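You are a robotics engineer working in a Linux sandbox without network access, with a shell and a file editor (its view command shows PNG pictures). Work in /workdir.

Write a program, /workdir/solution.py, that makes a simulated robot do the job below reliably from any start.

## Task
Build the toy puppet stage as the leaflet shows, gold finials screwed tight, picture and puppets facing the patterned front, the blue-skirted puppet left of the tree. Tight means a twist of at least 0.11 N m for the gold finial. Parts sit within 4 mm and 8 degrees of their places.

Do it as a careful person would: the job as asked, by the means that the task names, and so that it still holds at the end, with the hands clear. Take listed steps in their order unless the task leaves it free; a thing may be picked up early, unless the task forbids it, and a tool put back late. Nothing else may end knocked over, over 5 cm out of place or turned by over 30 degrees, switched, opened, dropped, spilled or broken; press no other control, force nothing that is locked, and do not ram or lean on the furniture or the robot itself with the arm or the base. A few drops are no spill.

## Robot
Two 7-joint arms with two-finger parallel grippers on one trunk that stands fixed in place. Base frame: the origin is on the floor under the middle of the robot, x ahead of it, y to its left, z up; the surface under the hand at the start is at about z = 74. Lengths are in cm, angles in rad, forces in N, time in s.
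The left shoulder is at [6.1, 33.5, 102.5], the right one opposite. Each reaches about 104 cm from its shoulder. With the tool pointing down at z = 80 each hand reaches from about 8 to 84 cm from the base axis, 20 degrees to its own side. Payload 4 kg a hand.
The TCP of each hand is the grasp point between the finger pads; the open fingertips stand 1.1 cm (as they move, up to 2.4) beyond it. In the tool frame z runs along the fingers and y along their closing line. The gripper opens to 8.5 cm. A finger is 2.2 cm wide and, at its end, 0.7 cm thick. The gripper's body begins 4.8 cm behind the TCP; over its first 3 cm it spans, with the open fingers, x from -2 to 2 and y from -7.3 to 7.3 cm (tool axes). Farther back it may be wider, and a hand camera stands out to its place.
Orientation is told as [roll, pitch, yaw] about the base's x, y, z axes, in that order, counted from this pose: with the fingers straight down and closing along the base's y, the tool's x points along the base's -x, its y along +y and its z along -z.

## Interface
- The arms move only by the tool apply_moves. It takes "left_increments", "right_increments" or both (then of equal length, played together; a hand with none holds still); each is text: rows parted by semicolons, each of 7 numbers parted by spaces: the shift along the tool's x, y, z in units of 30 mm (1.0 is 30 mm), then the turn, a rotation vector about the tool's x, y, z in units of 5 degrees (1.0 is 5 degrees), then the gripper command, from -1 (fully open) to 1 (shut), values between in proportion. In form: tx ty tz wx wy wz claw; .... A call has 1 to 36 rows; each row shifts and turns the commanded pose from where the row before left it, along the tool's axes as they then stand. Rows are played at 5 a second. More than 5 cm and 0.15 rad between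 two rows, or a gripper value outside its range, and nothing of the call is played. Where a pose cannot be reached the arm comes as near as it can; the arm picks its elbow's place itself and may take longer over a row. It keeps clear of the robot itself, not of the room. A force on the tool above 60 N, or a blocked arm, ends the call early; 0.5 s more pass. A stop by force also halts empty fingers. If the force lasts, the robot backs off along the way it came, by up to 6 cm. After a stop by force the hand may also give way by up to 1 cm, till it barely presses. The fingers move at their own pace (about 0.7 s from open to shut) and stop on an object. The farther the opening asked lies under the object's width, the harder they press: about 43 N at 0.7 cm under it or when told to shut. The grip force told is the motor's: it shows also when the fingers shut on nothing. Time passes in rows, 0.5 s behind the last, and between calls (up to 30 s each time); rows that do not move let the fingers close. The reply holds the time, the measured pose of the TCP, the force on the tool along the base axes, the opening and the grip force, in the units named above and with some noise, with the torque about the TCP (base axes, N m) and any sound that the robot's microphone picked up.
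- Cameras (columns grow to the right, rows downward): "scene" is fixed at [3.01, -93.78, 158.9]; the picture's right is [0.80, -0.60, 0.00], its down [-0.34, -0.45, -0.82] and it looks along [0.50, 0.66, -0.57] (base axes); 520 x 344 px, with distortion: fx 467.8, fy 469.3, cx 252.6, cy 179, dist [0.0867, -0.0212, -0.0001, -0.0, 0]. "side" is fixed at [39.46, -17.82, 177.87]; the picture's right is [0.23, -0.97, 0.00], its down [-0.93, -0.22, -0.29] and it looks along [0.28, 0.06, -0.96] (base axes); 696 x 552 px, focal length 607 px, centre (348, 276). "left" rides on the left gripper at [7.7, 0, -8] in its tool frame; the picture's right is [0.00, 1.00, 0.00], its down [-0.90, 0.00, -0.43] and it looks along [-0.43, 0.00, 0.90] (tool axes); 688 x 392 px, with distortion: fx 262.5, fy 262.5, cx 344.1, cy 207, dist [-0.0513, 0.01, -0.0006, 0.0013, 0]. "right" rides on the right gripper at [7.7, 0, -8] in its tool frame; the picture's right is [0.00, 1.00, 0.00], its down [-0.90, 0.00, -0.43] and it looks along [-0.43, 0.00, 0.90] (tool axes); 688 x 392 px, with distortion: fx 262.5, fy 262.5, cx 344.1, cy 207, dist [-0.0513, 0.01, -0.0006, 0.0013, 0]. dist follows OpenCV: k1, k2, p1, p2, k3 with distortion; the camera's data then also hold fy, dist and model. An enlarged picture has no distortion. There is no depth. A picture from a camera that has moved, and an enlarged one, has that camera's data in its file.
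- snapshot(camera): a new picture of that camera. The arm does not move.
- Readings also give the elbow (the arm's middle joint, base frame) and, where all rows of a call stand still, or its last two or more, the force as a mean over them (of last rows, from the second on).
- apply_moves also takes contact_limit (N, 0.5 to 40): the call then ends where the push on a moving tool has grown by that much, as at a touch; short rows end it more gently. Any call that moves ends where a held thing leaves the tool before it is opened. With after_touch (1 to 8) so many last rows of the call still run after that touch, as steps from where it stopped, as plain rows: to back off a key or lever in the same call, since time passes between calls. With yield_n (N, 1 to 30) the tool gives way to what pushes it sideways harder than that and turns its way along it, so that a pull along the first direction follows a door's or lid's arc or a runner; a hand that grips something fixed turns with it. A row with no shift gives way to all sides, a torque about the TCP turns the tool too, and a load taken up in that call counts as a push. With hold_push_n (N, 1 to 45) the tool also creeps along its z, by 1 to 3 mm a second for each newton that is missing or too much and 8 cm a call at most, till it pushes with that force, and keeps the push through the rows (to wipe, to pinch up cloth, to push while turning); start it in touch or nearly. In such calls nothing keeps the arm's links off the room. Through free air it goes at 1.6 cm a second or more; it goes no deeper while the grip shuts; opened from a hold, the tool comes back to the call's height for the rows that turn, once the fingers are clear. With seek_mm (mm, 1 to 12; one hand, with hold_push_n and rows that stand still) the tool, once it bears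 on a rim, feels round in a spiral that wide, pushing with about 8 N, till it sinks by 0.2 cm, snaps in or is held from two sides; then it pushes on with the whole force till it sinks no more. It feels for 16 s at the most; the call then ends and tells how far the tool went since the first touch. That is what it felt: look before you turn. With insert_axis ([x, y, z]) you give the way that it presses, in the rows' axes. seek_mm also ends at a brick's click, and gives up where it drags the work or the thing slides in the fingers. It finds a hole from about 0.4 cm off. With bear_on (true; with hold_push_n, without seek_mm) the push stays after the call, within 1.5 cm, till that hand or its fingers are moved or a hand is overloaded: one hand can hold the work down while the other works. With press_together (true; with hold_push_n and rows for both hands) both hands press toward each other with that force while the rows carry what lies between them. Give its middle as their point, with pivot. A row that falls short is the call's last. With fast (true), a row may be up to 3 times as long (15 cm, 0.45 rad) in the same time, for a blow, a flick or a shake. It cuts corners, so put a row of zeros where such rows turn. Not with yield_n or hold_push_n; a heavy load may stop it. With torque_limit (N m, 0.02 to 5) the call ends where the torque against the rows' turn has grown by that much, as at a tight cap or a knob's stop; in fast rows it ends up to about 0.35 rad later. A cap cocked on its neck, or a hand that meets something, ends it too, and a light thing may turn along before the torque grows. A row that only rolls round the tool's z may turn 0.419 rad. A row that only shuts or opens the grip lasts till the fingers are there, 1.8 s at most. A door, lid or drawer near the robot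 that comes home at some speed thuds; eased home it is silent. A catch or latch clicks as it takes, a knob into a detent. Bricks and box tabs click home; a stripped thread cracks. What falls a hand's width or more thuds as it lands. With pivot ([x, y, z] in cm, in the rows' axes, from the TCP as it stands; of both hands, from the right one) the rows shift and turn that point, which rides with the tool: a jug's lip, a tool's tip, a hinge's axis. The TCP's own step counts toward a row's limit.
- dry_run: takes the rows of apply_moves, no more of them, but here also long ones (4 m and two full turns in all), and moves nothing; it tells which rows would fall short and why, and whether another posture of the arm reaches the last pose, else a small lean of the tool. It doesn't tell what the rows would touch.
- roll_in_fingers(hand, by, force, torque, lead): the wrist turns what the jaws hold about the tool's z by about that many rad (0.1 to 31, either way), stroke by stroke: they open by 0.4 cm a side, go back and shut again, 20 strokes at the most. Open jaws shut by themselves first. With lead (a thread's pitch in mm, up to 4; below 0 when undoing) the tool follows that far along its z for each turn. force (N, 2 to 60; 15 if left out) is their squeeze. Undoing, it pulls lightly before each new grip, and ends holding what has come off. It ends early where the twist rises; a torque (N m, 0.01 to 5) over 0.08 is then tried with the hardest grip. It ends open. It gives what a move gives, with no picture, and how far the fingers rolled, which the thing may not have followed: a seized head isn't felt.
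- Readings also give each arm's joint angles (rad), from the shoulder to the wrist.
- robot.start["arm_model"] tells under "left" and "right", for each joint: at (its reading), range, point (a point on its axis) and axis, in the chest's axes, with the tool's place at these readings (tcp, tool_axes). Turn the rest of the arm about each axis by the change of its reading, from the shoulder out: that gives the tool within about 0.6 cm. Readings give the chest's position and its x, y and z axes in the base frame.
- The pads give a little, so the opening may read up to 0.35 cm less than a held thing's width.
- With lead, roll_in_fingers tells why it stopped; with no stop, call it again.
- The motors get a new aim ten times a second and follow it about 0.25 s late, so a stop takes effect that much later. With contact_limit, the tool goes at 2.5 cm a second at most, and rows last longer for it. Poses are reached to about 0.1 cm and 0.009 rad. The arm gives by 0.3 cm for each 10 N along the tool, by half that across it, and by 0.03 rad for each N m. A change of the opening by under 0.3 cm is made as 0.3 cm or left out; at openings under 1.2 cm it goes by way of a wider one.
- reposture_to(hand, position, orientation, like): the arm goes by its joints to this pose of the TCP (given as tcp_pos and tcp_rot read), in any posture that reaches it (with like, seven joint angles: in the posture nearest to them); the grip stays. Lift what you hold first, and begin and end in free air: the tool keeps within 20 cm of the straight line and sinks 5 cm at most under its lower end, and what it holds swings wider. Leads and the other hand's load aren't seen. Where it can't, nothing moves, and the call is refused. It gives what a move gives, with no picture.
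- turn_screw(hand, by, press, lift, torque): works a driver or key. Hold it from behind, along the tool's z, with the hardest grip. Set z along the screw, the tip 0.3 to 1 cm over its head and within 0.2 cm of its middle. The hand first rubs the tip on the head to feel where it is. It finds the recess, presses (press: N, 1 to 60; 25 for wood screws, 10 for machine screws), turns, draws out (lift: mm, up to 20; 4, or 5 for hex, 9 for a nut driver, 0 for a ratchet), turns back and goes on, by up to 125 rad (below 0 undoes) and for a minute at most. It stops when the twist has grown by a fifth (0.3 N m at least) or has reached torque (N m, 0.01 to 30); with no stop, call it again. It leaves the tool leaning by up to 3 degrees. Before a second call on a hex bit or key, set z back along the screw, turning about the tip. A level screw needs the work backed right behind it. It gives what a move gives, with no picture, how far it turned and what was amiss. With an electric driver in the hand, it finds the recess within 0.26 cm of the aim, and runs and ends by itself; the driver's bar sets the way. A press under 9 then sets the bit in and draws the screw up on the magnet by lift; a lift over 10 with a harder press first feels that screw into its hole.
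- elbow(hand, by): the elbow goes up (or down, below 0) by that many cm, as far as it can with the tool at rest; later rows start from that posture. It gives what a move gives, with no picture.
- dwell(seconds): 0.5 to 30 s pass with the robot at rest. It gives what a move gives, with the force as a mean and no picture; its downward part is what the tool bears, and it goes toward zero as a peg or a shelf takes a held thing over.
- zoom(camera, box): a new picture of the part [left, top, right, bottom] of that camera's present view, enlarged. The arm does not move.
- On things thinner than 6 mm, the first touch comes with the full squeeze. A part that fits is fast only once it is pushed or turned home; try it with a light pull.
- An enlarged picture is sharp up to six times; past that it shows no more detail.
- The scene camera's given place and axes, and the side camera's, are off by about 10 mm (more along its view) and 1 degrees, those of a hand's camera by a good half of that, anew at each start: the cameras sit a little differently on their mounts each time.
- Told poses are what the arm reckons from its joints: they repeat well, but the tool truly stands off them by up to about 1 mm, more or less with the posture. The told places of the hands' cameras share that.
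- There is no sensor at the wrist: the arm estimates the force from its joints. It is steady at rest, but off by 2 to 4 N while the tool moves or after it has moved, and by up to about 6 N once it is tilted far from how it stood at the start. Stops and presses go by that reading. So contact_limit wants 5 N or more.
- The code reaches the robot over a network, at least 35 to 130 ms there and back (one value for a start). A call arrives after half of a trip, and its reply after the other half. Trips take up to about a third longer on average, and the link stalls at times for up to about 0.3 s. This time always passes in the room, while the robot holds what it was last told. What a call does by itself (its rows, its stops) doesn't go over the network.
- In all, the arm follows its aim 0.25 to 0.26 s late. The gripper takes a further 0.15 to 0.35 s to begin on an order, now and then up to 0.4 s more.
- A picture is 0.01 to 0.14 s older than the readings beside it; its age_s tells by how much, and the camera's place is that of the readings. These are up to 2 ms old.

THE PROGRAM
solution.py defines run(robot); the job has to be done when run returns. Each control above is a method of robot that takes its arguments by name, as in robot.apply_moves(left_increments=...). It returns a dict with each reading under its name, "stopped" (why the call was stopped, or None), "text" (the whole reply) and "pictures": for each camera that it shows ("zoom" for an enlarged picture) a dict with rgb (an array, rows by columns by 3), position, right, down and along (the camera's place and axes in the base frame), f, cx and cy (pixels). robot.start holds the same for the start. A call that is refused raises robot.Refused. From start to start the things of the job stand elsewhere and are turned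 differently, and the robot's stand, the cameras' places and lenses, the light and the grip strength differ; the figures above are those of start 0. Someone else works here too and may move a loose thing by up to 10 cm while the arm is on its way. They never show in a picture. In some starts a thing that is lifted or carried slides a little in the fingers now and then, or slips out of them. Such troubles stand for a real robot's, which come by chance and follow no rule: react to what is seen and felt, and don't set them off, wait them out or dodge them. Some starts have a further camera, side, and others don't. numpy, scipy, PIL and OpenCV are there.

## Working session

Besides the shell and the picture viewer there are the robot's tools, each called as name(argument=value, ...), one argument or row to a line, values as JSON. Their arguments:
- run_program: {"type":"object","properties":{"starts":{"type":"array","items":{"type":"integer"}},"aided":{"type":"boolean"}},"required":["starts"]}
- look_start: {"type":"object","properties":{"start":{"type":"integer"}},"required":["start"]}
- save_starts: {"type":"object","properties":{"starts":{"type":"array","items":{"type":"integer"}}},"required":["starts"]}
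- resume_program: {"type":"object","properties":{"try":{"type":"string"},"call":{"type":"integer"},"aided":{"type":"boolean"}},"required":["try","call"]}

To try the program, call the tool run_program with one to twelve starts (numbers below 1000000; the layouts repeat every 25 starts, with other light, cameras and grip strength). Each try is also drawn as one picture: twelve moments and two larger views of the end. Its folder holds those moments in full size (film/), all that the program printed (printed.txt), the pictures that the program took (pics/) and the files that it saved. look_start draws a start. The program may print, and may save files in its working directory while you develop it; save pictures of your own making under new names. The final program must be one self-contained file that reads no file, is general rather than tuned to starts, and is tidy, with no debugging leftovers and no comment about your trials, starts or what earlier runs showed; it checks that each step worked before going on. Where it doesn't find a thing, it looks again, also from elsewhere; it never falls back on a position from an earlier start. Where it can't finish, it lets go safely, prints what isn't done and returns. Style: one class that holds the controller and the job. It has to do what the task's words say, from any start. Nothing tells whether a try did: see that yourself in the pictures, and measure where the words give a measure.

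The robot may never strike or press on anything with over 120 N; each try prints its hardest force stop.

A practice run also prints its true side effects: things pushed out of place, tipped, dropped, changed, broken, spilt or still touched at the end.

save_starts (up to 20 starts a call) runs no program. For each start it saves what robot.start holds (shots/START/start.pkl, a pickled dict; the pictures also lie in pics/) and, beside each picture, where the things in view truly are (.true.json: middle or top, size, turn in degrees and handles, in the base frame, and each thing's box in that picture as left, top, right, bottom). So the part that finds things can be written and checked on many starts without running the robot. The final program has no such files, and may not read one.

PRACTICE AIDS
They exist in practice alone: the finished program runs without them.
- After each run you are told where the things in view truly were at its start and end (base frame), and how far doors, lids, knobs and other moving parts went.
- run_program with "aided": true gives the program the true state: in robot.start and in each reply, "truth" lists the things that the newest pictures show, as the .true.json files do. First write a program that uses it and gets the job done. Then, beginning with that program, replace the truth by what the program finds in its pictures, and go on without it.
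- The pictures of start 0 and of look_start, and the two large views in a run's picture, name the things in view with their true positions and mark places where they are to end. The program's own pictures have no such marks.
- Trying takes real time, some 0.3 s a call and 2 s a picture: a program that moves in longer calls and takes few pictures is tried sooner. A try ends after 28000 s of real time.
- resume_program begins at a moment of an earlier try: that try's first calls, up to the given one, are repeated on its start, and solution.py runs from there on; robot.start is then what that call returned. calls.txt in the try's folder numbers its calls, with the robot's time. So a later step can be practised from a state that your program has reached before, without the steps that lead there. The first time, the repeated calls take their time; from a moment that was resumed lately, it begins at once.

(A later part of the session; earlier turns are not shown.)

```bash
cd /workdir/work; cat src/d_arm.py src/e_plan.py
```

```text
# ---------------------------------------------------------------------------- arm and hand

WIDEST = 8.5
CAMERA_AT = (7.7, 0, -8)
ROOMY = 4.0


def fingertip(opening):
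    """How far the fingertips stand beyond the TCP."""
    return np.sqrt(5.71 ** 2 - (opening / 2 - 0.49) ** 2) - 3.2


def hand_balls(opening):
    """The gripper, its camera and the wrist as balls (x, y, z, radius) in the tool frame."""
    lean = np.arcsin((np.clip(opening, 0, WIDEST) / 2 - 0.49) / 5.71)
    swing = np.array([np.sin(lean), np.cos(lean)]) * 5.71
    shut = 0.72 - lean
    inner, outer = np.array([1.27, -7.66]), np.array([3.06, -8.3])
    knee = outer + 3.17 * np.array([np.cos(shut - 0.12), np.sin(shut - 0.12)])
    tip, face = fingertip(opening), opening / 2
    chains = [((face + 0.35, tip - 0.35), (face + 0.35, tip - 3.4), 6, (-0.75, 0, 0.75), 0.35),
              ((face + 0.85, tip - 1.3), (face + 0.95, tip - 4.2), 4, (-0.3, 0.3), 0.55),
              (outer + swing, knee, 6, (-0.65, 0.65), 0.72),
              (inner + swing + (0.6, 0), inner + swing + (1, 0), 1, (-0.65, 0.65), 0.72),
              (inner + 0.85 * swing + (0.15, 0), inner, 5, (-1.4, 0, 1.4), 0.55),
              ((knee + outer) / 2, outer, 2, (-0.65, 0.65), 0.8)]
    balls = [(x, side * y, z, radius) for start, end, count, across, radius in chains
             for y, z in np.linspace(start, end, count) for x in across for side in SIDES]
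    balls += [(0, y, -6.9, 2.1) for y in (-1.6, 1.6)]
    balls += [(0, 0, z, 3.9) for z in (-11, -14, -17, -20)]
    balls += [(0, 0, z, 4.7) for z in (-24, -27.5, -31)]
    balls += [(x, y, -10.1, 2) for x in (-4.2, 5.5, 8.2) for y in (-0.8, 0.8)]
    balls += [(5.9, y, -15.2, 2.1) for y in (-2.8, 0, 2.8)]
    return np.array(balls)


def arm_of(model, chest):
    """An arm's joints as twists in the base frame, with its shoulder and its links' lengths."""
    axes, points = unit(np.array(model["axis"])) @ chest[:3, :3].T, place(chest, model["point"])
    twists = np.zeros((7, 4, 4))
    twists[:, :3, :3], twists[:, :3, 3] = np.cross(np.eye(3), axes[:, None]), np.cross(points, axes)
    rotation = Rotation.from_matrix(np.transpose(model["tool_axes"])).as_matrix()
    low, high = np.transpose(model["range"])
    arm = Record(at=np.array(model["at"]), low=low, high=high, twists=twists,
                 squares=twists @ twists, tool=chest @ pose(model["tcp"], rotation),
                 lines=np.stack([np.c_[points, np.ones(7)], np.c_[axes, np.zeros(7)]], 2))
    tool, points, axes = forward(arm, np.zeros(7))
    arm.upper, arm.lower, arm.hand = np.diff(np.r_[points[[1, 3, 5], 2], tool[2, 3]])
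    arm.shoulder, arm.reach = np.r_[points[0, :2], points[1, 2]], arm.upper + arm.lower - 0.5
    arm.signs, arm.stretched = np.sign(axes[range(7), [2, 1] * 3 + [2]]), tool[:3, :3]
    return arm


def forward(arm, joints):
    """The tool's pose, and a point and the direction of each joint's axis."""
    angles = (joints - arm.at)[:, None, None]
    steps = np.eye(4) + np.sin(angles) * arm.twists + (1 - np.cos(angles)) * arm.squares
    frames = np.array(list(itertools.accumulate(steps, np.matmul)))
    lines = frames @ arm.lines
    return frames[-1] @ arm.tool, lines[:, :3, 0], lines[:, :3, 1]


def wrist_of(arm, tools):
    """From the shoulder to the wrist."""
    return tools[..., :3, 3] - arm.hand * tools[..., :3, 2] - arm.shoulder


def within_reach(arm, tool):
    """The pose, drawn level toward the shoulder if the arm is too short for it."""
    wrist = wrist_of(arm, tool)
    spare = np.sqrt(max((arm.reach - 0.1) ** 2 - wrist[2] ** 2, 0)) - norm(wrist[:2])
    return shifted(tool, min(spare, 0) * unit(wrist * (1, 1, 0)))


def postures(arm, tool):
    """The joint angles that give a pose, with the elbow swung to various sides."""
    def angles(frames):
        return np.c_[np.arctan2(frames[:, 1, 2], frames[:, 0, 2]), np.arccos(frames[:, 2, 2]),
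                     np.arctan2(frames[:, 2, 1], -frames[:, 2, 0])]

    wrist = wrist_of(arm, tool)
    span, ahead = min(norm(wrist), arm.reach), unit(wrist)
    out = np.clip((arm.upper ** 2 - arm.lower ** 2 + span ** 2) / (2 * span), 0, arm.upper - 0.1)
    aside, swings = unit(np.cross(Z, ahead)), spaced(1.2, 0.15)[:, None]
    elbows = out * ahead + np.sqrt(arm.upper ** 2 - out ** 2) * (
        np.cos(swings) * np.cross(ahead, aside) + np.sin(swings) * aside)
    first, second = unit(elbows), unit(span * ahead - elbows)
    hinge = unit(np.cross(first, second))
    upper, lower = (np.stack([np.cross(hinge, link), hinge, link], 2) for link in (first, second))
    joints = np.c_[angles(upper), np.arccos((first * second).sum(1)),
                   angles(lower.transpose(0, 2, 1) @ tool[:3, :3] @ arm.stretched.T)]
    for first in (0, 4):
        flipped = joints.copy()
        flipped[:, first:first + 3] = joints[:, first:first + 3] * (1, -1, 1) + (np.pi, 0, np.pi)
        joints = np.vstack([joints, flipped])
    joints = (joints * arm.signs + np.pi) % (2 * np.pi) - np.pi
    return joints[((joints > arm.low + 0.12) & (joints < arm.high - 0.12)).all(1)]


def strain(arm, joints):
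    """A cost for postures near the joints' stops, twisted, or with the elbow swung out or back."""
    room = np.minimum(joints - arm.low, arm.high - joints)[..., [0, 1, 2, 4, 5, 6]]
    twisted = np.maximum(np.abs(joints[..., [0, 2, 4]]) - (1.4, 1.0, 1.3), 0)
    return ((10 * np.maximum(0.5 - room, 0) ** 2).sum(-1) + twisted ** 2 @ (2, 2, 0.3)
            + 2 * (np.sin(joints[..., 1]) * np.sin(joints[..., 2])) ** 2
            + 8 * np.maximum(0.4 - joints[..., 1], 0) ** 2)


def easiest(arm, tool):
    """The posture of least strain for a pose, or None."""
    options = postures(arm, tool)
    return options[strain(arm, options).argmin()] if len(options) else None


def follow(arm, joints, path):
    """The postures in which an arm follows a path with the least motion.

    None if a joint would come to its stop, or whirl round near a singular posture.
    """
    low = np.minimum(arm.low + 0.1, joints - 0.03)
    high = np.maximum(arm.high - 0.1, joints + 0.03)
    trail = []
    for goal in path:
        tool, points, axes = forward(arm, joints)
        error = np.r_[goal[:3, 3] - tool[:3, 3], 30 * turn_of(goal[:3, :3] @ tool[:3, :3].T)]
        slopes = np.c_[np.cross(axes, tool[:3, 3] - points), 30 * axes]
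        step = slopes @ np.linalg.solve(slopes.T @ slopes + 0.5 * np.eye(6), error)
        joints = joints + step
        joints[3] = max(joints[3], 0.15)
        if ((joints < low) | (joints > high)).any() or norm(error) > 8 or norm(step[::2]) > 0.3:
            return None
        trail.append(joints)
    return np.array(trail)


def link_balls(arm, joints):
    """The upper arm and the forearm as balls in the base frame."""
    points = forward(arm, joints)[1]
    return np.vstack([np.linspace([*arm.shoulder, 6], [*points[3], 7], 8),
                      np.linspace([*points[3], 6.5], [*points[5], 5.5], 7)[1:]])


def carried(balls, tools):
    """Balls of the tool frame at each of several poses of the tool."""
    tools = np.reshape(tools, (-1, 4, 4))
    centres = balls[:, :3] @ tools[:, :3, :3].transpose(0, 2, 1) + tools[:, None, :3, 3]
    return np.dstack([centres, np.tile(balls[:, 3], (len(tools), 1))])


def clearance(balls, parts):
    """For each set of balls, the least gap to the parts, up to what counts as roomy."""
    centres, radii = balls[..., :3].reshape(-1, 3), balls[..., 3].ravel()
    gaps = np.full(len(radii), ROOMY)
    for part in parts:
        local, form = place(inv(part.pose), centres), part.form
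        outside = np.maximum(form.low.min(0) - local, local - form.high.max(0)).max(1)
        near = outside - radii < gaps
        if near.any():
            gaps[near] = np.minimum(gaps[near], distance(form, local[near]) - radii[near])
    return gaps.reshape(balls.shape[:-1]).min(-1)


def ball_gap(balls, others):
    """For each set of balls, the least gap to some other balls."""
    spans = (balls[..., :3] ** 2).sum(-1)[..., None] + (others[:, :3] ** 2).sum(1)
    spans = np.sqrt(np.maximum(spans - 2 * balls[..., :3] @ others[:, :3].T, 0))
    return (spans - balls[..., 3:] - others[:, 3]).min((-1, -2))


def paced(path, gaps):
    """One pose a row along a path, slowly at its ends and where things are near."""
    lengths, angles = apart(path[:-1], path[1:])
    swept = lengths + 12 * angles
    from_end = np.minimum(np.cumsum(swept), np.cumsum(swept[::-1])[::-1])
    stride = np.minimum(1.2 + 1.1 * np.maximum(gaps[1:], 0), 0.8 + 0.6 * from_end)
    clock = np.r_[0, np.cumsum(np.max([swept / stride, lengths / 4.5, angles / 0.14], 0) + 1e-6)]
    marks = np.interp(np.linspace(0, clock[-1], int(clock[-1]) + 2)[1:], clock, range(len(path)))
    starts = np.minimum(marks.astype(int), len(path) - 2)
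    return [between(path[k], path[k + 1], mark - k) for k, mark in zip(starts, marks)]
# ------------------------------------------------------------------------------- handling

def pinches(kind, closings, width, points, tilts, bites, lowest=-np.inf, best=0):
    """Ways to pinch a part: tool poses in its frame, tilted from upright about the closing line.

    The fingertips reach a bite beyond a point, but no lower than `lowest`. The first closing
    line, point and bite and the tilt `best` are liked most.
    """
    grips = []
    for (c, closing), (p, point), (b, bite), tilt, side in itertools.product(
            enumerate(closings), enumerate(np.array(points, float)), enumerate(bites),
            sorted({*tilts, *np.negative(tilts)}), SIDES):
        angle = np.radians(tilt)
        along, across = turn(angle * closing) @ -Z, side * closing
        if abs(tilt) < 80:
            bite = min(bite, (point[2] - lowest - 1.1 * abs(np.sin(angle))) / np.cos(angle))
        tip = point + bite * along
        grips.append(Record(
            pose=pose(tip - fingertip(width) * along, np.c_[np.cross(across, along), across, along]),
            depth=np.clip(30 - cast(SHAPES[kind], tip - 30 * along, along[None])[0][0], 3, 8),
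            width=width, cost=abs(abs(tilt) - best) / 15 + c + 0.4 * p + 0.5 * b))
    return grips


def handling(tips, depth, grips, twins=1, hover=(0, 0, 3), short=0.0):
    """How a kind of part goes in.

    Its tips sink by `depth` into their mouths, or stop `short` of that. It looks the same in
    `twins` turns about z. It is measured at `hover` from where the tips meet the mouths.
    """
    return Record(tips=np.array(tips, float), depth=depth, grips=grips, twins=twins,
                  hover=np.array(hover, float), short=short)


def both_ends(y, z):
    return [(0, y, z), (0, -y, z)]


def puppet_handling(kind):
    return handling([(0, 0, -1.77)], 1.77,
                    pinches(kind, [Y], 1.85, [(0, 0, 6.7)], (0, 15, 30, 45), [1.4], 5.15))


HANDLING = {
    "post": handling([(0, 0, -1.7)], 1.7, pinches(
        "post", [Y, X], 2.0, [(0, 0, 9.5), (0, 0, 7), (0, 0, 12)], range(45, 136, 15), [1.8],
        best=45)),
    "backdrop": handling(both_ends(11.8, 0), 15, pinches(
        "backdrop", [X], 0.5, [(0, y, 14.8) for y in (0, 2, -2, 4, -4, 6, -6, 8, -8, 10, -10)],
        range(0, 61, 10), [3.8, 5, 6.2]), hover=(-3.5, 0, 1)),
    "gable": handling(both_ends(POST_AT[1], 0), 2.8, pinches(
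        "gable", [X], 1.3, [(0, 0, 3.7)], (0, 10, 20, 30, 40), [2], 1.85), twins=2),
    "finial": handling([(0, 0, 0)], 1.2, pinches(
        "finial", [Y], 2.5, [(0, 0, 1.4)], (0, 15, 30, 40, 50), [1], 0.3), twins=12, short=0.5),
    "trestle": handling([(0, 0, -1.7)], 1.7, pinches(
        "trestle", [Y], 1.4, [(0, 0, 2.3)], (0, 15, 30, 45), [2], 0.6), twins=2),
    "trunk": handling(both_ends(TRESTLE_AT[1], -1.35), 2.25, pinches(
        "trunk", [X], 3.3, [(0, 0, 0), (0, 3, 0), (0, -3, 0)], (0, 15, 30), [1.2], -1), twins=2),
    "tree": handling([(0, 0, -1.77)], 1.77, pinches(
        "tree", [X], 0.6, [(0, 0, 5.5)], (0, 15, 30, 45), [1.8])),
    "blue puppet": puppet_handling("blue puppet"), "red puppet": puppet_handling("red puppet"),
}

# The leaflet's steps: name, kind, place and turn on the floor, and what each tip goes into.
HALF_TURN = turn(np.pi * Z)
POSTS, TRESTLES = ("left post", "right post"), ("left trestle", "right trestle")
STEPS = [
    ("right post", "post", pose((POST_AT[0], -POST_AT[1], 0)), ["floor"]),
    ("left post", "post", pose((*POST_AT, 0), HALF_TURN), ["floor"]),
    ("backdrop", "backdrop", pose((POST_AT[0], 0, 0)), POSTS),
    ("gable", "gable", pose((POST_AT[0], 0, 15)), POSTS),
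    ("right finial", "finial", pose((POST_AT[0], -POST_AT[1], 16.6)), ["right post"]),
    ("left finial", "finial", pose((*POST_AT, 16.6)), ["left post"]),
    ("right trestle", "trestle", pose((TRESTLE_AT[0], -TRESTLE_AT[1], 0)), ["floor"]),
    ("left trestle", "trestle", pose((*TRESTLE_AT, 0)), ["floor"]),
    ("trunk", "trunk", pose((TRESTLE_AT[0], 0, 3.3)), TRESTLES),
    ("tree", "tree", pose((TRESTLE_AT[0], 0, 4.7)), ["trunk"]),
    ("blue puppet", "blue puppet", pose((TRESTLE_AT[0], FIGURE_STEP, 4.7)), ["trunk"]),
    ("red puppet", "red puppet", pose((TRESTLE_AT[0], -FIGURE_STEP, 4.7)), ["trunk"]),
]

# Where parts stand in their holders. The three figures may take their sockets in any order.
FIGURES = ("tree", "red puppet", "blue puppet")
FIGURE_SOCKETS = [pose((-4.8, y, 0)) for y in (8.5, 0, -8.5)]
PACKINGS = {
    "post holder": [{"right post": pose((5, -5, 0)), "left post": pose((5, 5, 0), HALF_TURN),
                     "right trestle": pose((-5, -5, 0)), "left trestle": pose((-5, 5, 0))}],
    "figure holder": [{"backdrop": pose((5.95, 0, -1.8)), **dict(zip(order, FIGURE_SOCKETS))}
                      for order in itertools.permutations(FIGURES)],
}

# Room that the hands keep out of, from the floor's foot: the wall, and the cabinet with its fan.
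ROOM = [block((36, 60), 150, (0, 150)), block((-17, 45), (61, 110), (0, 18)),
        block((-5, 36), (62, 110), (18, 65))]
TABLE = block((-26, 60), 150, (-10, 0))

# How far things may be from where they are thought to be: along and about a frame's axes.
SLIDING = (0.5, 0.5, 0.03, 0.001, 0.001, 0.06)
RESTING = (0.06, 0.06, 0.02, 0.001, 0.001, 0.003)
SOCKETED = (0.03, 0.03, 0.02, 0.004, 0.004, 0.03)
LOOSE = (0.3, 0.3, 0.3, 0.04, 0.04, 0.06)
PINCHED = (0.4, 0.15, 0.4, 0.02, 0.08, 0.02)

APPROACH_GAP, RELEASE_GAP = 1.2, 0.7
TOUCH = 6
LOOKOUTS = [(0, 0, 0), (6, 10, 0), (6, -12, 0), (-4, 0, -8)]
TRIAL_OFFSETS = 0.07 * np.array([0 * X, 0 * X, X, 0 * X, -X, Y, 0 * X, -Y])
```

```bash
cd /workdir/work; sed -n 1,380p src/f_job.py
```

```text
# -------------------------------------------------------------------------------- the job

class StageBuilder:
    """Drives both arms and builds the stage. A step that goes wrong raises RuntimeError."""

    def __init__(self, robot):
        self.robot, self.state = robot, robot.start
        chest = pose(self.state["chest position"], np.transpose(self.state["chest axes"]))
        self.arms = {hand: arm_of(self.state["arm_model"][hand], chest) for hand in HANDS}
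        self.jaws = dict.fromkeys(HANDS, WIDEST)
        self.held = dict.fromkeys(HANDS)
        self.mounts = {hand: np.eye(4) for hand in HANDS}
        self.bias = {hand: np.zeros(3) for hand in HANDS}
        self.lenses, self.grey = {}, {}
        for hand in HANDS:
            picture = self.state["pictures"][hand]
            mount = inv(self.tool(hand)) @ camera_of(picture)
            self.bias[hand] = picture["position"] - place(self.tool(hand), CAMERA_AT)
            self.lenses[hand] = Record(
                mount=pose(CAMERA_AT, mount[:3, :3]), f=picture["f"], cx=picture["cx"],
                cy=picture["cy"], size=np.array(picture["rgb"].shape[1::-1], float))
        self.table = TABLE_Z
        self.room = [self.keep_out(block((30, 150), 150, (0, TABLE_Z + 21)), np.eye(4))]
        self.parts = {name: Record(name=name, kind=kind, seat=seat, supports=supports)
                      for name, kind, seat, supports in STEPS}
        for name in ("floor", "leaflet", *PACKINGS):
            self.parts[name] = Record(name=name, kind=name, seat=np.eye(4))
        for part in self.parts.values():
            vars(part).update(form=SHAPES[part.kind], use=HANDLING.get(part.kind), pose=None,
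                              base=None, done=False, fit=0.0, seen=0.0)

    @staticmethod
    def keep_out(corners, frame):
        return Record(form=shape([piece("black", corners)], 1), pose=frame)

    # ------------------------------------------------------------------------ what is where

    def tool(self, hand):
        rotation = Rotation.from_euler("xyz", self.state[hand + "_tcp_rot"]).as_matrix()
        return pose(self.state[hand + "_tcp_pos"] + self.bias[hand], rotation @ TOOL_DOWN)

    def joints(self, hand):
        return np.array(self.state[hand + "_joint angles"])

    def camera(self, hand):
        return self.tool(hand) @ self.lenses[hand].mount @ self.mounts[hand]

    def known(self, without=None):
        return [part for part in self.parts.values()
                if part.pose is not None and part is not without]

    def group(self, base):
        """A board and the parts that stand in it."""
        return [part for part in self.known() if base.name in (part.name, part.base)]

    def load_balls(self, hand):
        """The hand and what it holds, as balls in the tool frame."""
        opening, part = self.state[hand + "_opening"], self.held[hand]
        balls = [hand_balls(width) for width in {opening, max(opening, self.jaws[hand])}]
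        if part:
            balls.append(np.insert(place(part.in_hand, part.form.skin), 3, 0.1, axis=1))
        return np.vstack(balls)

    def bulk(self, hand):
        """A whole arm with its load, as a few large balls in the base frame."""
        balls = self.load_balls(hand)
        _, spread = np.unique((balls[:, :3] / 4).round(), axis=0, return_index=True)
        balls = np.vstack([balls[balls[:, 3] >= 2], balls[spread] * (1, 1, 1, 0) + (0, 0, 0, 2.5)])
        return np.vstack([carried(balls, self.tool(hand))[0],
                          link_balls(self.arms[hand], self.joints(hand))])

    def robot_balls(self, hand):
        balls = carried(hand_balls(self.state[hand + "_opening"]), self.tool(hand))[0]
        return np.vstack([balls, link_balls(self.arms[hand], self.joints(hand))])

    # ------------------------------------------------------------------------------- moving

    def call(self, control, **arguments):
        self.state = reply = {**self.state, **getattr(self.robot, control)(**arguments)}
        for hand, part in self.held.items():
            if part and reply[hand + "_opening"] < 0.5 * part.grip.width:
                self.held[hand], part.pose = None, None
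                raise RuntimeError(f"the {part.name} slipped out of the fingers")
            if part:
                part.pose = self.tool(hand) @ part.in_hand
        return reply

    def play(self, hand, poses, **limits):
        """Takes a hand through poses, one a row. Tells whether nothing stopped it."""
        claw = np.clip(1 - 2 * self.jaws[hand] / WIDEST, -1, 1)
        steps = [inv(here) @ there for here, there in zip([self.tool(hand), *poses], poses)]
        rows = [" ".join(f"{value:.5f}" for value in (*step[:3, 3] / 3,
                                                      *np.degrees(turn_of(step)) / 5, claw))
                for step in steps + [np.eye(4)]]
        for first in range(0, len(rows), 36):
            increments = {hand + "_increments": ";".join(rows[first:first + 36])}
            if self.call("apply_moves", **increments, **limits)["stopped"]:
                return False
        return True

    def set_jaws(self, hand, opening):
        self.jaws[hand] = opening
        self.play(hand, [])

    def slide(self, hand, goal, step=0.6):
        self.play(hand, line(self.tool(hand), goal, step, step / 12))

    def feel(self, hand, goal, step=0.4):
        """Goes straight and gently toward a pose. Tells whether it got there without a touch."""
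        for _ in range(8):
            before = self.tool(hand)
            if self.play(hand, line(before, goal, step, step / 12), contact_limit=TOUCH):
                return True
            if apart(before, self.tool(hand))[0] < 0.25 + step:
                break
        return False

    def settle(self, hand, goal, point):
        """Nudges the tool until a point that rides with it stands where `goal` puts it."""
        local = place(inv(goal), point)
        for attempt in range(7):
            tool = self.tool(hand)
            error = point - place(tool, local)
            askew = apart(tool, goal)[1] > 0.009 and attempt < 2
            if not askew and norm(error * (1, 1, 0.3)) < 0.025 + 0.008 * attempt:
                return
            self.slide(hand, goal if askew else shifted(tool, error), 0.3)

    def ways(self, hand, goal):
        """Paths to a pose, quickest first: more or less raised and drawn back, and turning
        either the short way or as the joints would."""
        arm, start, joints = self.arms[hand], self.tool(hand), self.joints(hand)

        def laid(turning, vias):
            across = [pose(at, frame[:3, :3])
                      for at, frame in zip(np.linspace(*vias, len(turning)), turning)]
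            path = line(start, across[0]) + across + line(across[-1], goal)
            return np.array([start, *(within_reach(arm, tool) for tool in path[:-1]), goal])

        ends = postures(arm, goal)
        ends = ends[np.argsort(norm(ends - joints, axis=1) + 2 * strain(arm, ends))]
        corners, turnings = np.array([start[:3, 3], goal[:3, 3]]), [[start, *line(start, goal)]]
        for end in [*ends[:1], *ends[np.abs(ends - ends[:1])[:, 4:].max(1) > 2.5][:1]]:
            end = follow(arm, end, [goal] * 2)
            if end is not None:
                count = int(max(norm(end[-1] - joints) / 0.07, apart(start, goal)[0] / 1.5)) + 2
                turnings.append([forward(arm, q)[0] for q in np.linspace(joints, end[-1], count)])
        options = []
        for turning in turnings:
            trail = follow(arm, joints, laid(turning, corners))
            if trail is None:
                continue
            angle = apart(np.array(turning[1:]), np.array(turning[:-1]))[1].sum()
            for up, back in itertools.product((0, 4, 9, 15, 23, 32), (0, 7, 15, 26)):
                vias = np.c_[np.minimum(corners[:, 0], max(corners[:, 0].max() - back, 36)),
                             corners[:, 1], np.maximum(corners[:, 2], corners[:, 2].min() + up)]
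                length = norm(vias - corners, axis=1).sum() + norm(vias[1] - vias[0])
                cost = (length + 18 * angle) / 22 + 2 * strain(arm, trail[-1])
                if all(abs(cost - option[0]) > 0.02 for option in options):
                    options.append((cost, turning, vias))
            if strain(arm, trail[-1]) < 1:
                break
        for cost, turning, vias in sorted(options, key=lambda option: option[0]):
            yield cost, laid(turning, vias)

    def route(self, hand, goal, then=(), alone=False, margin=2.0):
        """A clear way to a pose from which the arm can go on through `then`, or None."""
        arm, load, other = self.arms[hand], self.load_balls(hand), self.bulk(OTHER[hand])
        obstacles, setbacks = self.known(self.held[hand]) + self.room, 0
        for cost, path in self.ways(hand, goal):
            balls = carried(load, path)
            gaps = clearance(balls, obstacles)
            if not alone:
                gaps = np.minimum(gaps, ball_gap(balls[:, ::3], other) - 2)
            if gaps[-1] < 0.3 or setbacks > 4:
                return None
            lengths, angles = apart(path[:-1], path[1:])
            gone = np.r_[0, np.cumsum(lengths + 12 * angles)]
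            needed = np.minimum(gaps[0] + gone / 8, gaps[-1] + (gone[-1] - gone) / 8)
            if (gaps < np.minimum(margin, needed - 0.3)).any():
                continue
            setbacks += 1
            trail = follow(arm, self.joints(hand), [*path, *then])
            if trail is None or strain(arm, trail).max() > strain(arm, trail[0]) + 6:
                continue
            links = np.array([link_balls(arm, joints) for joints in [*trail[::3], trail[-1]]])
            link_gaps = ball_gap(links, other)
            if clearance(links, obstacles).min() > margin and (
                    alone or link_gaps.min() > min(3, link_gaps[0] - 0.5)):
                hand_gaps = ball_gap(carried(load[::3], [*path, *then]), other)
                apartness = min(link_gaps.min(), hand_gaps.min())
                return Record(cost=cost + 0.4 * max(12 - apartness, 0), poses=paced(path, gaps),
                              strain=strain(arm, trail[-1]), apartness=apartness)
        return None

    def best_route(self, hand, goals, alone=False, **conditions):
        """The cheapest route to one of several (cost, pose) goals."""
        arm, start, other = self.arms[hand], self.tool(hand), self.bulk(OTHER[hand])
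        least = [cost + np.dot(apart(start, goal), (1, 18)) / 22 for cost, goal in goals]
        best, tried = None, 0
        for k in np.argsort(least):
            if best and (least[k] > best.cost or tried > 7) or tried > 30:
                break
            cost, goal = goals[k]
            end = easiest(arm, goal)
            if end is None or best and least[k] + 2 * strain(arm, end) > best.cost:
                continue
            if alone or ball_gap(link_balls(arm, end), other) > 4:
                route, tried = self.route(hand, goal, alone=alone, **conditions), tried + 1
                if route and (not best or route.cost + cost < best.cost):
                    best, route.cost = route, route.cost + cost
        return best

    def ease(self, hand):
        """Raises an elbow that has drifted out to one side."""
        arm, joints = self.arms[hand], self.joints(hand)
        options = postures(arm, self.tool(hand))
        options = np.vstack([joints, options[np.abs(options - joints).max(1) < 1.8]])
        best = options[strain(arm, options).argmin()]
        rise = forward(arm, best)[1][3, 2] - forward(arm, joints)[1][3, 2]
        if strain(arm, best) < strain(arm, joints) - 0.3 and rise > 1:
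            self.call("elbow", hand=hand, by=float(rise))

    def travel(self, hand, goals, then=(), right_of_way=True):
        """Takes a hand to one of several goals; with the right of way, the other makes room."""
        for margin, afresh in ((2.0, False), (1.2, False), (0.6, True), (0.6, False)):
            if afresh:
                self.unwind(hand, goals)
            self.ease(hand)
            route = right_of_way and self.best_route(hand, goals, True, then=then, margin=margin)
            if route and route.apartness < 6:
                route = self.park(OTHER[hand])
            route = route or self.best_route(hand, goals, then=then, margin=margin)
            if route and (margin < 1 or route.strain < 4) and self.drive(hand, route):
                return
        raise RuntimeError(f"the {hand} hand has no clear way")

    def drive(self, hand, route):
        """Follows a route. Tells whether the arm came to its end."""
        if not self.play(hand, route.poses):
            raise RuntimeError(f"the {hand} hand was held up on its way")
        return np.dot(apart(self.tool(hand), route.poses[-1]), (1, 15)) < 1.5

    def park(self, hand):
        """Takes a hand up and out to its own side."""
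        arm = self.arms[hand]
        wrist = arm.shoulder + (48, 12 * np.sign(arm.shoulder[1]), 34)
        goals = [(6 * tilt, pose(wrist, turn(yaw * Z) @ turn(tilt * X) @ turn(roll * Z) @ TOOL_DOWN)
                  @ pose(arm.hand * Z))
                 for tilt, yaw, roll in np.vstack([grid([0], [0], spaced(3, 0.5)),
                                                   grid([0.7, 1.4], spaced(3, 1), spaced(3, 1))])]
        for margin in (2.0, 1.2, 0.6):
            self.ease(hand)
            route = self.best_route(hand, goals, margin=margin)
            if route and self.drive(hand, route):
                return
        raise RuntimeError(f"the {hand} hand has no clear way back")

    def unwind(self, hand, goals):
        """Parks a hand and there turns the joints into a fresh posture that suits its goal."""
        arm = self.arms[hand]
        ends = (easiest(arm, goal) for _, goal in sorted(goals, key=lambda entry: entry[0]))
        joints = next((end for end in ends if end is not None), None)
        if joints is None:
            raise RuntimeError(f"the {hand} hand cannot reach that far")
        self.park(hand)
        joints[:4] = easiest(arm, pose(arm.shoulder + (48, 0, 1), TOOL_DOWN))[:4] * (0, 1, 0, 1)
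        tool = forward(arm, joints)[0]
        self.call("reposture_to", hand=hand, position=tool[:3, 3].tolist(), like=joints.tolist(),
                  orientation=Rotation.from_matrix(tool[:3, :3] @ TOOL_DOWN).as_euler("xyz").tolist())

    # ------------------------------------------------------------------------------ looking

    def photo(self, hand, points=None):
        """An enlarged picture of some points, or of all that a hand's camera sees."""
        lens = self.lenses[hand]
        half = middle = lens.size / 2
        if points is not None:
            view = Record(pose=self.camera(hand), **vars(lens))
            spots = np.clip(np.transpose(project(view, points)[:2]), 0, lens.size)
            half = half * np.clip((np.ptp(spots, axis=0) / lens.size).max() * 1.15 + 0.04, 1 / 6, 1)
            middle = np.clip((spots.min(0) + spots.max(0)) / 2, half, lens.size - half)
        box = np.r_[middle - half, middle + half].tolist()
        picture = self.call("zoom", camera=hand, box=box)["pictures"]["zoom"]
        view = Record(hand=hand, pose=camera_of(picture) @ self.mounts[hand], f=picture["f"],
                      cx=picture["cx"], cy=picture["cy"], maps=None)
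        view.cover = robot_cover(view, np.vstack([self.robot_balls(side) for side in HANDS]),
                                 picture["rgb"].shape[:2])
        if hand not in self.grey:
            self.grey[hand] = table_grey(view, picture["rgb"])
        view.image = np.float32(picture["rgb"] / self.grey[hand])
        return view

    def visible(self, hand, eye, marks, balls):
        """The share of some marks that a hand's camera would see from a place."""
        clear = ball_depth(eye, unit(marks - eye), balls) > norm(marks - eye, axis=1)
        return np.mean(clear & ~blocked(eye, marks, self.known(), 1.3))

    def aimed(self, hand, eye, target, roll):
        """The tool pose that has a target in the clear part of the camera's view."""
        ahead = unit(target - eye)
        right = unit(np.cross(Z, ahead))
        rotation = np.c_[right, np.cross(ahead, right), ahead] @ turn(roll * Z) @ turn(-0.17 * X)
        return pose(eye, rotation) @ inv(self.lenses[hand].mount)

    def watch(self, hand, spots, earlier=(), slope=0.5):
        """Takes a hand to where it sees several sets of marks, across its earlier lines of sight.

        `slope` is the angle at which it had best look down.
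        """
        arm, target = self.arms[hand], np.vstack(spots).mean(0)
        self.jaws[hand] = WIDEST
        balls, goals = self.robot_balls(OTHER[hand]), []
        beside = wrist_of(arm, self.tool(OTHER[hand]))[1]
        sights = np.reshape([unit(eye - target) for eye in earlier], (-1, 3))
        known = np.diag([0.02, 0.02, 0.1]) + len(sights) * np.eye(3) - sights.T @ sights
        for azimuth, rise, span in grid(np.arange(24) * np.pi / 12, slope + spaced(0.25, 0.25),
                                        (30, 40, 52)):
            sight = turn(azimuth * Z) @ (np.cos(rise), 0, np.sin(rise))
            eye = target + span * sight
            if norm(eye - arm.shoulder) > arm.reach + 15:
                continue
            tools = np.array([self.aimed(hand, eye, target, roll) for roll in spaced(2.8, 0.7)])
            wrists = wrist_of(arm, tools)
            spans, aside = norm(wrists, axis=1), (wrists[:, 1] - beside) * np.sign(arm.shoulder[1])
            tools = tools[(spans > 34) & (spans < arm.reach - 2) & (aside > 10) & (wrists[:, 0] > 8)]
            seen = len(tools) and min(self.visible(hand, eye, marks, balls) for marks in spots)
            if seen > 0.3:
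                doubt = np.trace(inv(known + np.eye(3) - np.outer(sight, sight))[:2, :2])
                cost = (10 * np.sqrt(doubt) * bool(earlier) + 25 * (1 - seen) + span / 6
                        + 4 * abs(rise - slope))
                goals += [(cost, tool) for tool in tools]
        if goals:
            balls = carried(hand_balls(WIDEST)[::3], [tool for _, tool in goals])
            gaps = np.minimum(clearance(balls, self.known() + self.room),
                              ball_gap(balls, self.bulk(OTHER[hand])) - 4)
            goals = [goal for goal, gap in zip(goals, gaps) if gap > 3]
        self.travel(hand, goals, right_of_way=False)

    def overlook(self, shift=(0, 0, 0)):
        """Wide pictures from above the table's front edge, one with each hand."""
        for hand, y in zip(HANDS, (15, -35)):
            self.jaws[hand] = WIDEST
            eye = np.add((38, y, self.table + 46), shift)
            self.travel(hand, [(8 * abs(roll), self.aimed(hand, eye, eye + (28, 0, -46), roll))
                               for roll in spaced(0.6, 0.15)], right_of_way=False)
        return [self.photo(hand) for hand in HANDS]

    def corners(self, part):
        return place(part.pose, part.form.corners)

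    def search(self, part, views, places):
        """Looks for an upright part among places on the table. Tells whether it was found."""
        form, others = part.form, self.known(part)
        rest = pose((self.table - form.low[:, 2].min()) * Z)
        free = clearance(np.insert(places + (self.table + 1) * Z, 3, 0, axis=1)[:, None], others)
        places = places[free > 0.8] + rest[:3, 3]
        shifts = grid(*[spaced(1.5 + 0.25 * form.radius, form.grain)] * 2, [0])
        yaws = np.arange(form.turns) * 2 * np.pi / form.turns
        found = [match(form, views, [pose(spot, turn(yaw * Z)) for yaw in yaws], shifts, Z)
                 for spot in likely_places(form, views, np.eye(4), places, None, 3)]
        for score, part.pose in sorted(found, key=lambda entry: -entry[0]):
            if score > 0.3:
                close = [self.photo(view.hand, self.corners(part)) for view in views]
                fit([([part], part.pose, SLIDING)], close, self.known(), (1.0, 0.45, 0.2))
                if part.fit > 0.35:
                    return True
        part.pose = None
        return False

    def find(self, names):
        """Finds parts that stand on the table, from further lookouts if need be."""
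        places = grid(np.arange(40, 92, 1.0), np.arange(-66, 44, 1.0), [0])
        for shift in LOOKOUTS:
            views = self.overlook(shift)
            for name in names:
                part = self.parts[name]
                if part.pose is None and self.search(part, views, places):
                    self.orient(part, views)
            if all(self.parts[name].pose is not None for name in names):
```

```bash
cd /workdir/work; sed -n 380,730p src/f_job.py
```

```text
            if all(self.parts[name].pose is not None for name in names):
                return
        raise RuntimeError("not found: " + ", ".join(
            name for name in names if self.parts[name].pose is None))

    def orient(self, part, views):
        """Decides which way round a part stands, and what a holder holds."""
        if part.name not in PACKINGS:
            if part.pose[0, 0] < 0 and part.name != "leaflet":
                part.pose = part.pose @ pose(rotation=HALF_TURN)
            return
        scores, options = {}, []
        for quarter, packing in itertools.product(range(4), PACKINGS[part.name]):
            frame = part.pose @ pose(rotation=turn(quarter * np.pi / 2 * Z))
            for name, socket in packing.items():
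                if (quarter, name, socket.tobytes()) not in scores:
                    looks = [template(self.parts[name].form, frame @ socket, view, frame[2, 3])
                             for view in views]
                    scores[quarter, name, socket.tobytes()] = agreement(views, looks, copies(
                        frame @ socket, grid(spaced(1, 0.33), spaced(1, 0.33), [0]))).max()
            options.append((sum(scores[quarter, name, socket.tobytes()]
                                for name, socket in packing.items()), frame, packing))
        _, part.pose, packing = max(options, key=lambda option: option[0])
        for name, socket in packing.items():
            self.parts[name].pose, self.parts[name].base = part.pose @ socket, part.name
        group = self.group(part)
        close = [self.photo(hand, np.vstack([self.corners(item) for item in group]))
                 for hand in HANDS]
        fit([(group, part.pose, SLIDING)], close, self.known(), (1.0, 0.45, 0.2))

    def calibrate(self, floor):
        """Measures how the cameras sit on the hands, from pictures of the floor."""
        views = [self.photo(hand, self.corners(floor)) for hand in HANDS]
        for hand, side in zip(HANDS, SIDES):
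            for offset, roll in (((-14, 12 * side, 36), -1.2 * side),
                                 ((-18, 0, 36), np.pi), ((-28, 16 * side, 34), 1.4 * side)):
                eye = floor.pose[:3, 3] + offset
                self.travel(hand, [(8 * abs(more), self.aimed(hand, eye, floor.pose[:3, 3],
                                                              roll + more))
                                   for more in spaced(0.6, 0.3)])
                views.append(self.photo(hand, self.corners(floor)))
            self.park(hand)
        for reaches in ((1.6, 1.0, 0.5), (0.4, 0.2)):
            fit([([floor], floor.pose, (1, 1, 0.1, 0.001, 0.001, 0.06))], views, [floor], reaches,
                self.mounts)
        if floor.fit < 0.4:
            raise RuntimeError("the cameras could not be measured against the floor")

    def survey(self):
        floor = self.parts["floor"]
        self.find(["floor"])
        self.calibrate(floor)
        self.table = floor.pose[2, 3] - BOARD_HEIGHT["floor"]
        self.find(["leaflet", *PACKINGS, "gable", "trunk", "right finial", "left finial"])
        foot = shifted(upright(floor.pose), -BOARD_HEIGHT["floor"] * Z)
        self.room = [self.keep_out(corners, foot) for corners in (TABLE, *ROOM)]

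    # ------------------------------------------------------------------------------ picking

    def mouths(self, part):
        """Where a part's tips go in, by the measured poses of what takes them."""
        supports = [self.parts[name] for name in part.supports]
        return np.array([place(item.pose @ inv(item.seat) @ part.seat, tip + part.use.depth * Z)
                         for item, tip in zip(supports, part.use.tips)])

    def entry(self, part, spin):
        """The pose in which a part's tips just meet their mouths."""
        mouths, tips = self.mouths(part), part.use.tips
        yaw = heading(self.parts["floor"].pose @ part.seat) + spin
        if len(tips) == 2:
            yaw = np.arctan2(*(mouths[0] - mouths[1])[:2] * (-1, 1))
        return pose(mouths.mean(0), turn(yaw * Z)) @ pose(-tips.mean(0))

    def hover(self, part, spin):
        return shifted(self.entry(part, spin), self.parts["floor"].pose[:3, :3] @ part.use.hover)

    def lift_of(self, part):
        return (3.0 if part.base else 1.5) * Z

    def approach(self, hand, tool, grip):
        """The poses before a grip: where the hand looks first, and just short of the part."""
        arm = self.arms[hand]
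        *farther, near = (within_reach(arm, tool @ pose(-(grip.depth + more) * Z))
                          for more in (6, 3, 1))
        return next((far for far in farther if len(postures(arm, far))), near), near

    def stance_cost(self, hand, part, grip, frames, gap):
        """What it costs to grip a part that stands at the first of some poses and to take it
        through the others; infinite where the arm cannot, or the open hand has no room."""
        arm, tools = self.arms[hand], np.array(frames) @ grip.pose
        far, near = self.approach(hand, tools[0], grip)
        joints = [easiest(arm, tool) for tool in (near, tools[0], tools[-1])]
        if any(posture is None for posture in joints):
            return np.inf
        opened, shut = hand_balls(grip.width + 2 * gap), hand_balls(grip.width)
        others = self.known(part) + self.room
        path = carried(opened, [far, *line(far, near, 3), *line(near, tools[0], 1)])
        if clearance(path, [Record(form=part.form, pose=frames[0])]).min() < 0.3:
            return np.inf
        room = min(clearance(path, others).min(), clearance(carried(shut, tools), others).min())
        if room < 0.15:
            return np.inf
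        return strain(arm, np.array(joints)).max() + 3 * max(1 - room, 0)

    def choose_grip(self, part):
        """The hand and grip that suit both where a part lies and where it goes."""
        use, options = part.use, []
        spins = np.arange(use.twins) * 2 * np.pi / use.twins
        picks = [part.pose @ pose(rotation=turn(spin * Z)) for spin in spins]
        picks = [(3.0 * (use.twins == 2 and k), [frame, shifted(frame, self.lift_of(part))])
                 for k, frame in enumerate(picks)]
        if part.kind == "backdrop" and part.base:
            leaning = part.pose @ pose(rotation=turn(-0.05 * Y))
            picks.append((6.0, [leaning, shifted(leaning, self.lift_of(part))]))
        places = []
        for spin in spins if use.twins > 2 else [0]:
            entry = self.entry(part, spin)
            places.append((0.0, [shifted(entry, (use.short - use.depth) * Z),
                                 shifted(entry, 0.8 * Z), self.hover(part, spin)]))

        def reachable(hand, grip, stances):
            arm, found = self.arms[hand], []
            for k, (cost, frames) in enumerate(stances):
                spans = norm(wrist_of(arm, np.array(frames) @ grip.pose), axis=1)
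                if 27 < spans.min() and spans.max() < arm.reach:
                    found.append((cost + 0.8 * max(spans.max() - arm.reach + 3, 0), k))
            return sorted(found)

        def cheapest(hand, grip, stances, ranked, gap):
            best = (np.inf, 0)
            for cost, k in ranked:
                if cost < best[0] - 0.3:
                    best = min(best, (cost + self.stance_cost(hand, part, grip, stances[k][1], gap),
                                      k))
            return best

        for hand, grip in itertools.product(HANDS, use.grips):
            ranks = reachable(hand, grip, picks), reachable(hand, grip, places)
            if all(ranks):
                options.append((grip.cost + ranks[0][0][0] + ranks[1][0][0], hand, grip, ranks))
        best = Record(cost=np.inf)
        for least, hand, grip, ranks in sorted(options, key=lambda option: option[0]):
            if least > best.cost - 0.3:
                break
            place_cost, k = cheapest(hand, grip, places, ranks[1], RELEASE_GAP)
            if place_cost < best.cost:
                pick_cost, j = cheapest(hand, grip, picks, ranks[0], APPROACH_GAP)
                cost = grip.cost + pick_cost + place_cost
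                if cost < best.cost:
                    best = Record(cost=cost, hand=hand, grip=grip, spin=spins[k],
                                  stance=inv(part.pose) @ picks[j][1][0])
        if best.cost == np.inf:
            raise RuntimeError(f"no grip suits the {part.name}")
        return best

    def spot(self, hand, part, reach):
        """Measures a part before the hand that is about to take it."""
        base = self.parts[part.base] if part.base else part
        group = self.group(base)
        view = self.photo(hand, None if reach > 3 else self.corners(part))
        if reach > 3:
            frames = [about(base.pose[:3, 3], yaw * Z) @ base.pose for yaw in spaced(0.6, 0.15)]
            shifts = grid(*[spaced(reach, 0.8 * base.form.grain)] * 2, [0])
            _, frame = match(base.form, [view], frames[::1 if base.form.turns > 1 else 9], shifts, Z)
            moved = norm(place(frame, base.form.middle) - place(base.pose, base.form.middle))
            if moved > 1.5:
                change = frame @ inv(base.pose)
                for item in group:
                    item.pose = change @ item.pose
            view = self.photo(hand, np.vstack([self.corners(item) for item in group]))
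        freedoms = [(group, base.pose, SLIDING)]
        if part.base:
            freedoms.append(([part], part.pose, SOCKETED))
        fit(freedoms, [view], self.known(), (0.8, 0.35, 0.15))
        if part.fit < 0.25:
            raise RuntimeError(f"the {part.name} is not where it was")

    def pick(self, part):
        """Takes a part and lifts it clear. Gives the hand that holds it."""
        plan = self.choose_grip(part)
        hand, grip = plan.hand, plan.grip
        self.jaws[hand] = grip.width + 2 * APPROACH_GAP

        def goal():
            return part.pose @ plan.stance @ grip.pose

        far, near = self.approach(hand, goal(), grip)
        self.travel(hand, [(0, far)], line(far, near) + line(near, goal()))
        before = goal()
        self.spot(hand, part, 11)
        if apart(before, goal())[0] > 1.5:
            raise RuntimeError(f"the {part.name} was moved")
        self.slide(hand, self.approach(hand, goal(), grip)[1], 1.2)
        self.spot(hand, part, 1)
        self.settle(hand, *[(frame, frame[:3, 3]) for frame in self.approach(hand, goal(), grip)][1])
        if not self.feel(hand, goal(), 0.5):
            raise RuntimeError(f"the fingers met something on the way to the {part.name}")
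        self.settle(hand, goal(), goal()[:3, 3])
        offset = inv(self.tool(hand)) @ goal()
        self.set_jaws(hand, 0)
        if abs(self.state[hand + "_opening"] - grip.width) > 0.4:
            raise RuntimeError(f"the fingers did not close on the {part.name}")
        part.in_hand = nudge(np.r_[offset[:3, 3] * (1, 0, 1), turn_of(offset) * Y]) @ inv(grip.pose)
        lift = self.lift_of(part)
        self.held[hand], part.grip, part.spin, part.base = part, grip, plan.spin, None
        self.slide(hand, within_reach(self.arms[hand], shifted(self.tool(hand), lift)))
        return hand

    # ------------------------------------------------------------------------------ placing

    def junctions(self, part):
        """For each tip, marks round it and round its mouth."""
        ring = lathe([(0.7, 0)], count=6)
        return [np.vstack([tip + ring + 0.3 * Z, tip + ring + 1.6 * Z, mouth + ring])
                for tip, mouth in zip(place(part.pose, part.use.tips), self.mouths(part))]

    def junction_photos(self, hand, part):
        eye, views = self.camera(hand)[:3, 3], []
        balls = np.vstack([self.robot_balls(side) for side in HANDS])
        lens = Record(pose=self.camera(hand), cover=np.full((392, 688), np.inf),
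                      **vars(self.lenses[hand]))
        for marks in self.junctions(part):
            if pixels(lens, marks)[2].all() and self.visible(hand, eye, marks, balls) > 0.3:
                views.append(self.photo(hand, np.vstack([marks, marks[-6:] - 1.5 * Z])))
        return views

    def measure(self, hand, part, afresh):
        """Measures a held part against what it goes into; afresh, from two new sides."""
        observer, floor, tool = OTHER[hand], self.parts["floor"], self.tool(hand)
        views, wholes = self.junction_photos(hand, part), []
        eyes = [view.pose[:3, 3] for view in views[:1]]
        for _ in range(2 if afresh else 1):
            if afresh:
                self.watch(observer, self.junctions(part), eyes)
                eyes = [self.camera(observer)[:3, 3]]
            corners = self.corners(part)
            wholes.append(self.photo(observer, np.vstack([corners + 1.5 * Z, corners - 3 * Z])))
            views += self.junction_photos(observer, part)
        pad = tool @ pose(Z)
        frames = [about(pad[:3, 3], angle * tool[:3, 1]) @ part.pose for angle in spaced(0.3, 0.1)]
        shifts = grid(spaced(2.4, 0.3), [0], spaced(2.4, 0.3)) @ tool[:3, :3].T
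        score, frame = match(part.form, wholes, frames, shifts, tool[:3, 1])
        looks = [template(part.form, part.pose, view) for view in wholes]
        if score > agreement(wholes, looks, part.pose[None])[0] + 0.12:
            part.pose = frame
        doubt = 1.0 if afresh else 0.3
        freedoms = [([part], pad, doubt * np.array(PINCHED)),
                    (self.group(floor), floor.pose, np.array(RESTING) * (3 if afresh else 1))]
        freedoms += [([item], item.pose, SOCKETED)
                     for item in (self.parts[name] for name in part.supports) if item is not floor]
        fit(freedoms, wholes + views, self.known(), (0.6, 0.3, 0.12) if afresh else (0.3, 0.12))
        part.in_hand = inv(tool) @ part.pose
        if part.fit < 0.25:
            raise RuntimeError(f"the {part.name} could not be made out in the fingers")

    def enter(self, hand, part):
        """Brings each tip of a held part into its mouth, one after the other."""
        tips, misses = part.use.tips, 0
        for _ in range(12):
            mouths = self.mouths(part)
            offsets = place(part.pose, tips) - mouths
            inside = (offsets[:, 2] < -0.25) & (norm(offsets[:, :2], axis=1) < 0.45)
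            if inside.all():
                return
            k = np.argmin(inside)
            goal = part.pose if inside.any() else self.entry(part, part.spin)
            if len(tips) == 2 and not inside.any():
                goal = goal @ about(tips[k], -0.8 / np.ptp(tips[:, 1]) * X)
            point = mouths[k] + 0.3 * Z + TRIAL_OFFSETS[misses % len(TRIAL_OFFSETS)]
            goal = shifted(goal, point - place(goal, tips[k])) @ inv(part.in_hand)
            if offsets[k, 2] < 0.15:
                self.slide(hand, shifted(self.tool(hand), (0.3 - offsets[k, 2]) * Z), 0.3)
            if apart(self.tool(hand), goal)[0] > 1.5:
                self.slide(hand, shifted(goal, self.parts["floor"].pose[:3, :3] @ part.use.hover
                                         - 0.3 * Z), 0.5)
                self.feel(hand, goal)
            self.settle(hand, goal, point)
            self.feel(hand, shifted(self.tool(hand), -0.75 * Z), 0.12)
            self.measure(hand, part, False)
            if (place(part.pose, tips[k]) - self.mouths(part)[k])[2] > -0.25:
                misses += 1
                if misses % 3 == 0:
                    self.slide(hand, shifted(self.tool(hand), 0.6 * Z), 0.3)
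                    self.measure(hand, part, True)
        raise RuntimeError(f"the {part.name} would not go in")

    def lower(self, hand, part):
        """Levels a part that has entered and lowers it home."""
        use = part.use
        for _ in range(3):
            entry = self.entry(part, part.spin)
            sunk = entry[2, 3] - part.pose[2, 3]
            stops = np.r_[np.arange(sunk + 0.3, use.depth - use.short - 1, 4.0),
                          max(use.depth - use.short - 0.4, sunk)]
            for depth in stops:
                self.feel(hand, shifted(entry, -depth * Z) @ inv(part.in_hand), 0.35)
            self.feel(hand, shifted(self.tool(hand), -0.55 * Z), 0.12)
            self.measure(hand, part, False)
            if (self.mouths(part) - place(part.pose, use.tips))[:, 2].min() > (
                    use.depth - use.short - 0.25):
                return
        raise RuntimeError(f"the {part.name} would not go home")

    def release(self, hand):
        part = self.held[hand]
        self.held[hand] = None
        self.set_jaws(hand, part.grip.width + 2 * RELEASE_GAP)
        far, near = self.approach(hand, self.tool(hand), part.grip)
        self.play(hand, line(self.tool(hand), near, 0.8) + line(near, far))

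    def check(self, hand, part):
        """Makes sure that a part which has been let go sits in its place."""
        floor = self.parts["floor"]
        part.base = "floor"
        views = [self.photo(side, self.corners(part)) for side in HANDS]
        fit([([part], part.pose, LOOSE), (self.group(floor), floor.pose, RESTING)], views,
            self.known())
        seat = shifted(floor.pose @ part.seat, part.use.short * Z)
        if part.use.twins > 2:
            part.pose = part.pose @ pose(rotation=turn(-heading(inv(seat) @ part.pose) * Z))
        offset = norm(place(part.pose, part.form.middle) - place(seat, part.form.middle))
        if part.fit < 0.25 or offset > 0.35 or apart(part.pose, seat)[1] > 0.12:
            raise RuntimeError(f"the {part.name} does not sit in its place")

    def install(self, part):
        hand = self.pick(part)
        self.travel(hand, [(0, self.hover(part, part.spin) @ inv(part.in_hand))])
        self.measure(hand, part, True)
        self.enter(hand, part)
        self.lower(hand, part)
        self.release(hand)
        self.check(hand, part)
        part.done = True

    def build(self):
        self.survey()
        for name, *_ in STEPS:
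            self.install(self.parts[name])
        for hand in HANDS:
            self.park(hand)


def run(robot):
    StageBuilder(robot).build()
```

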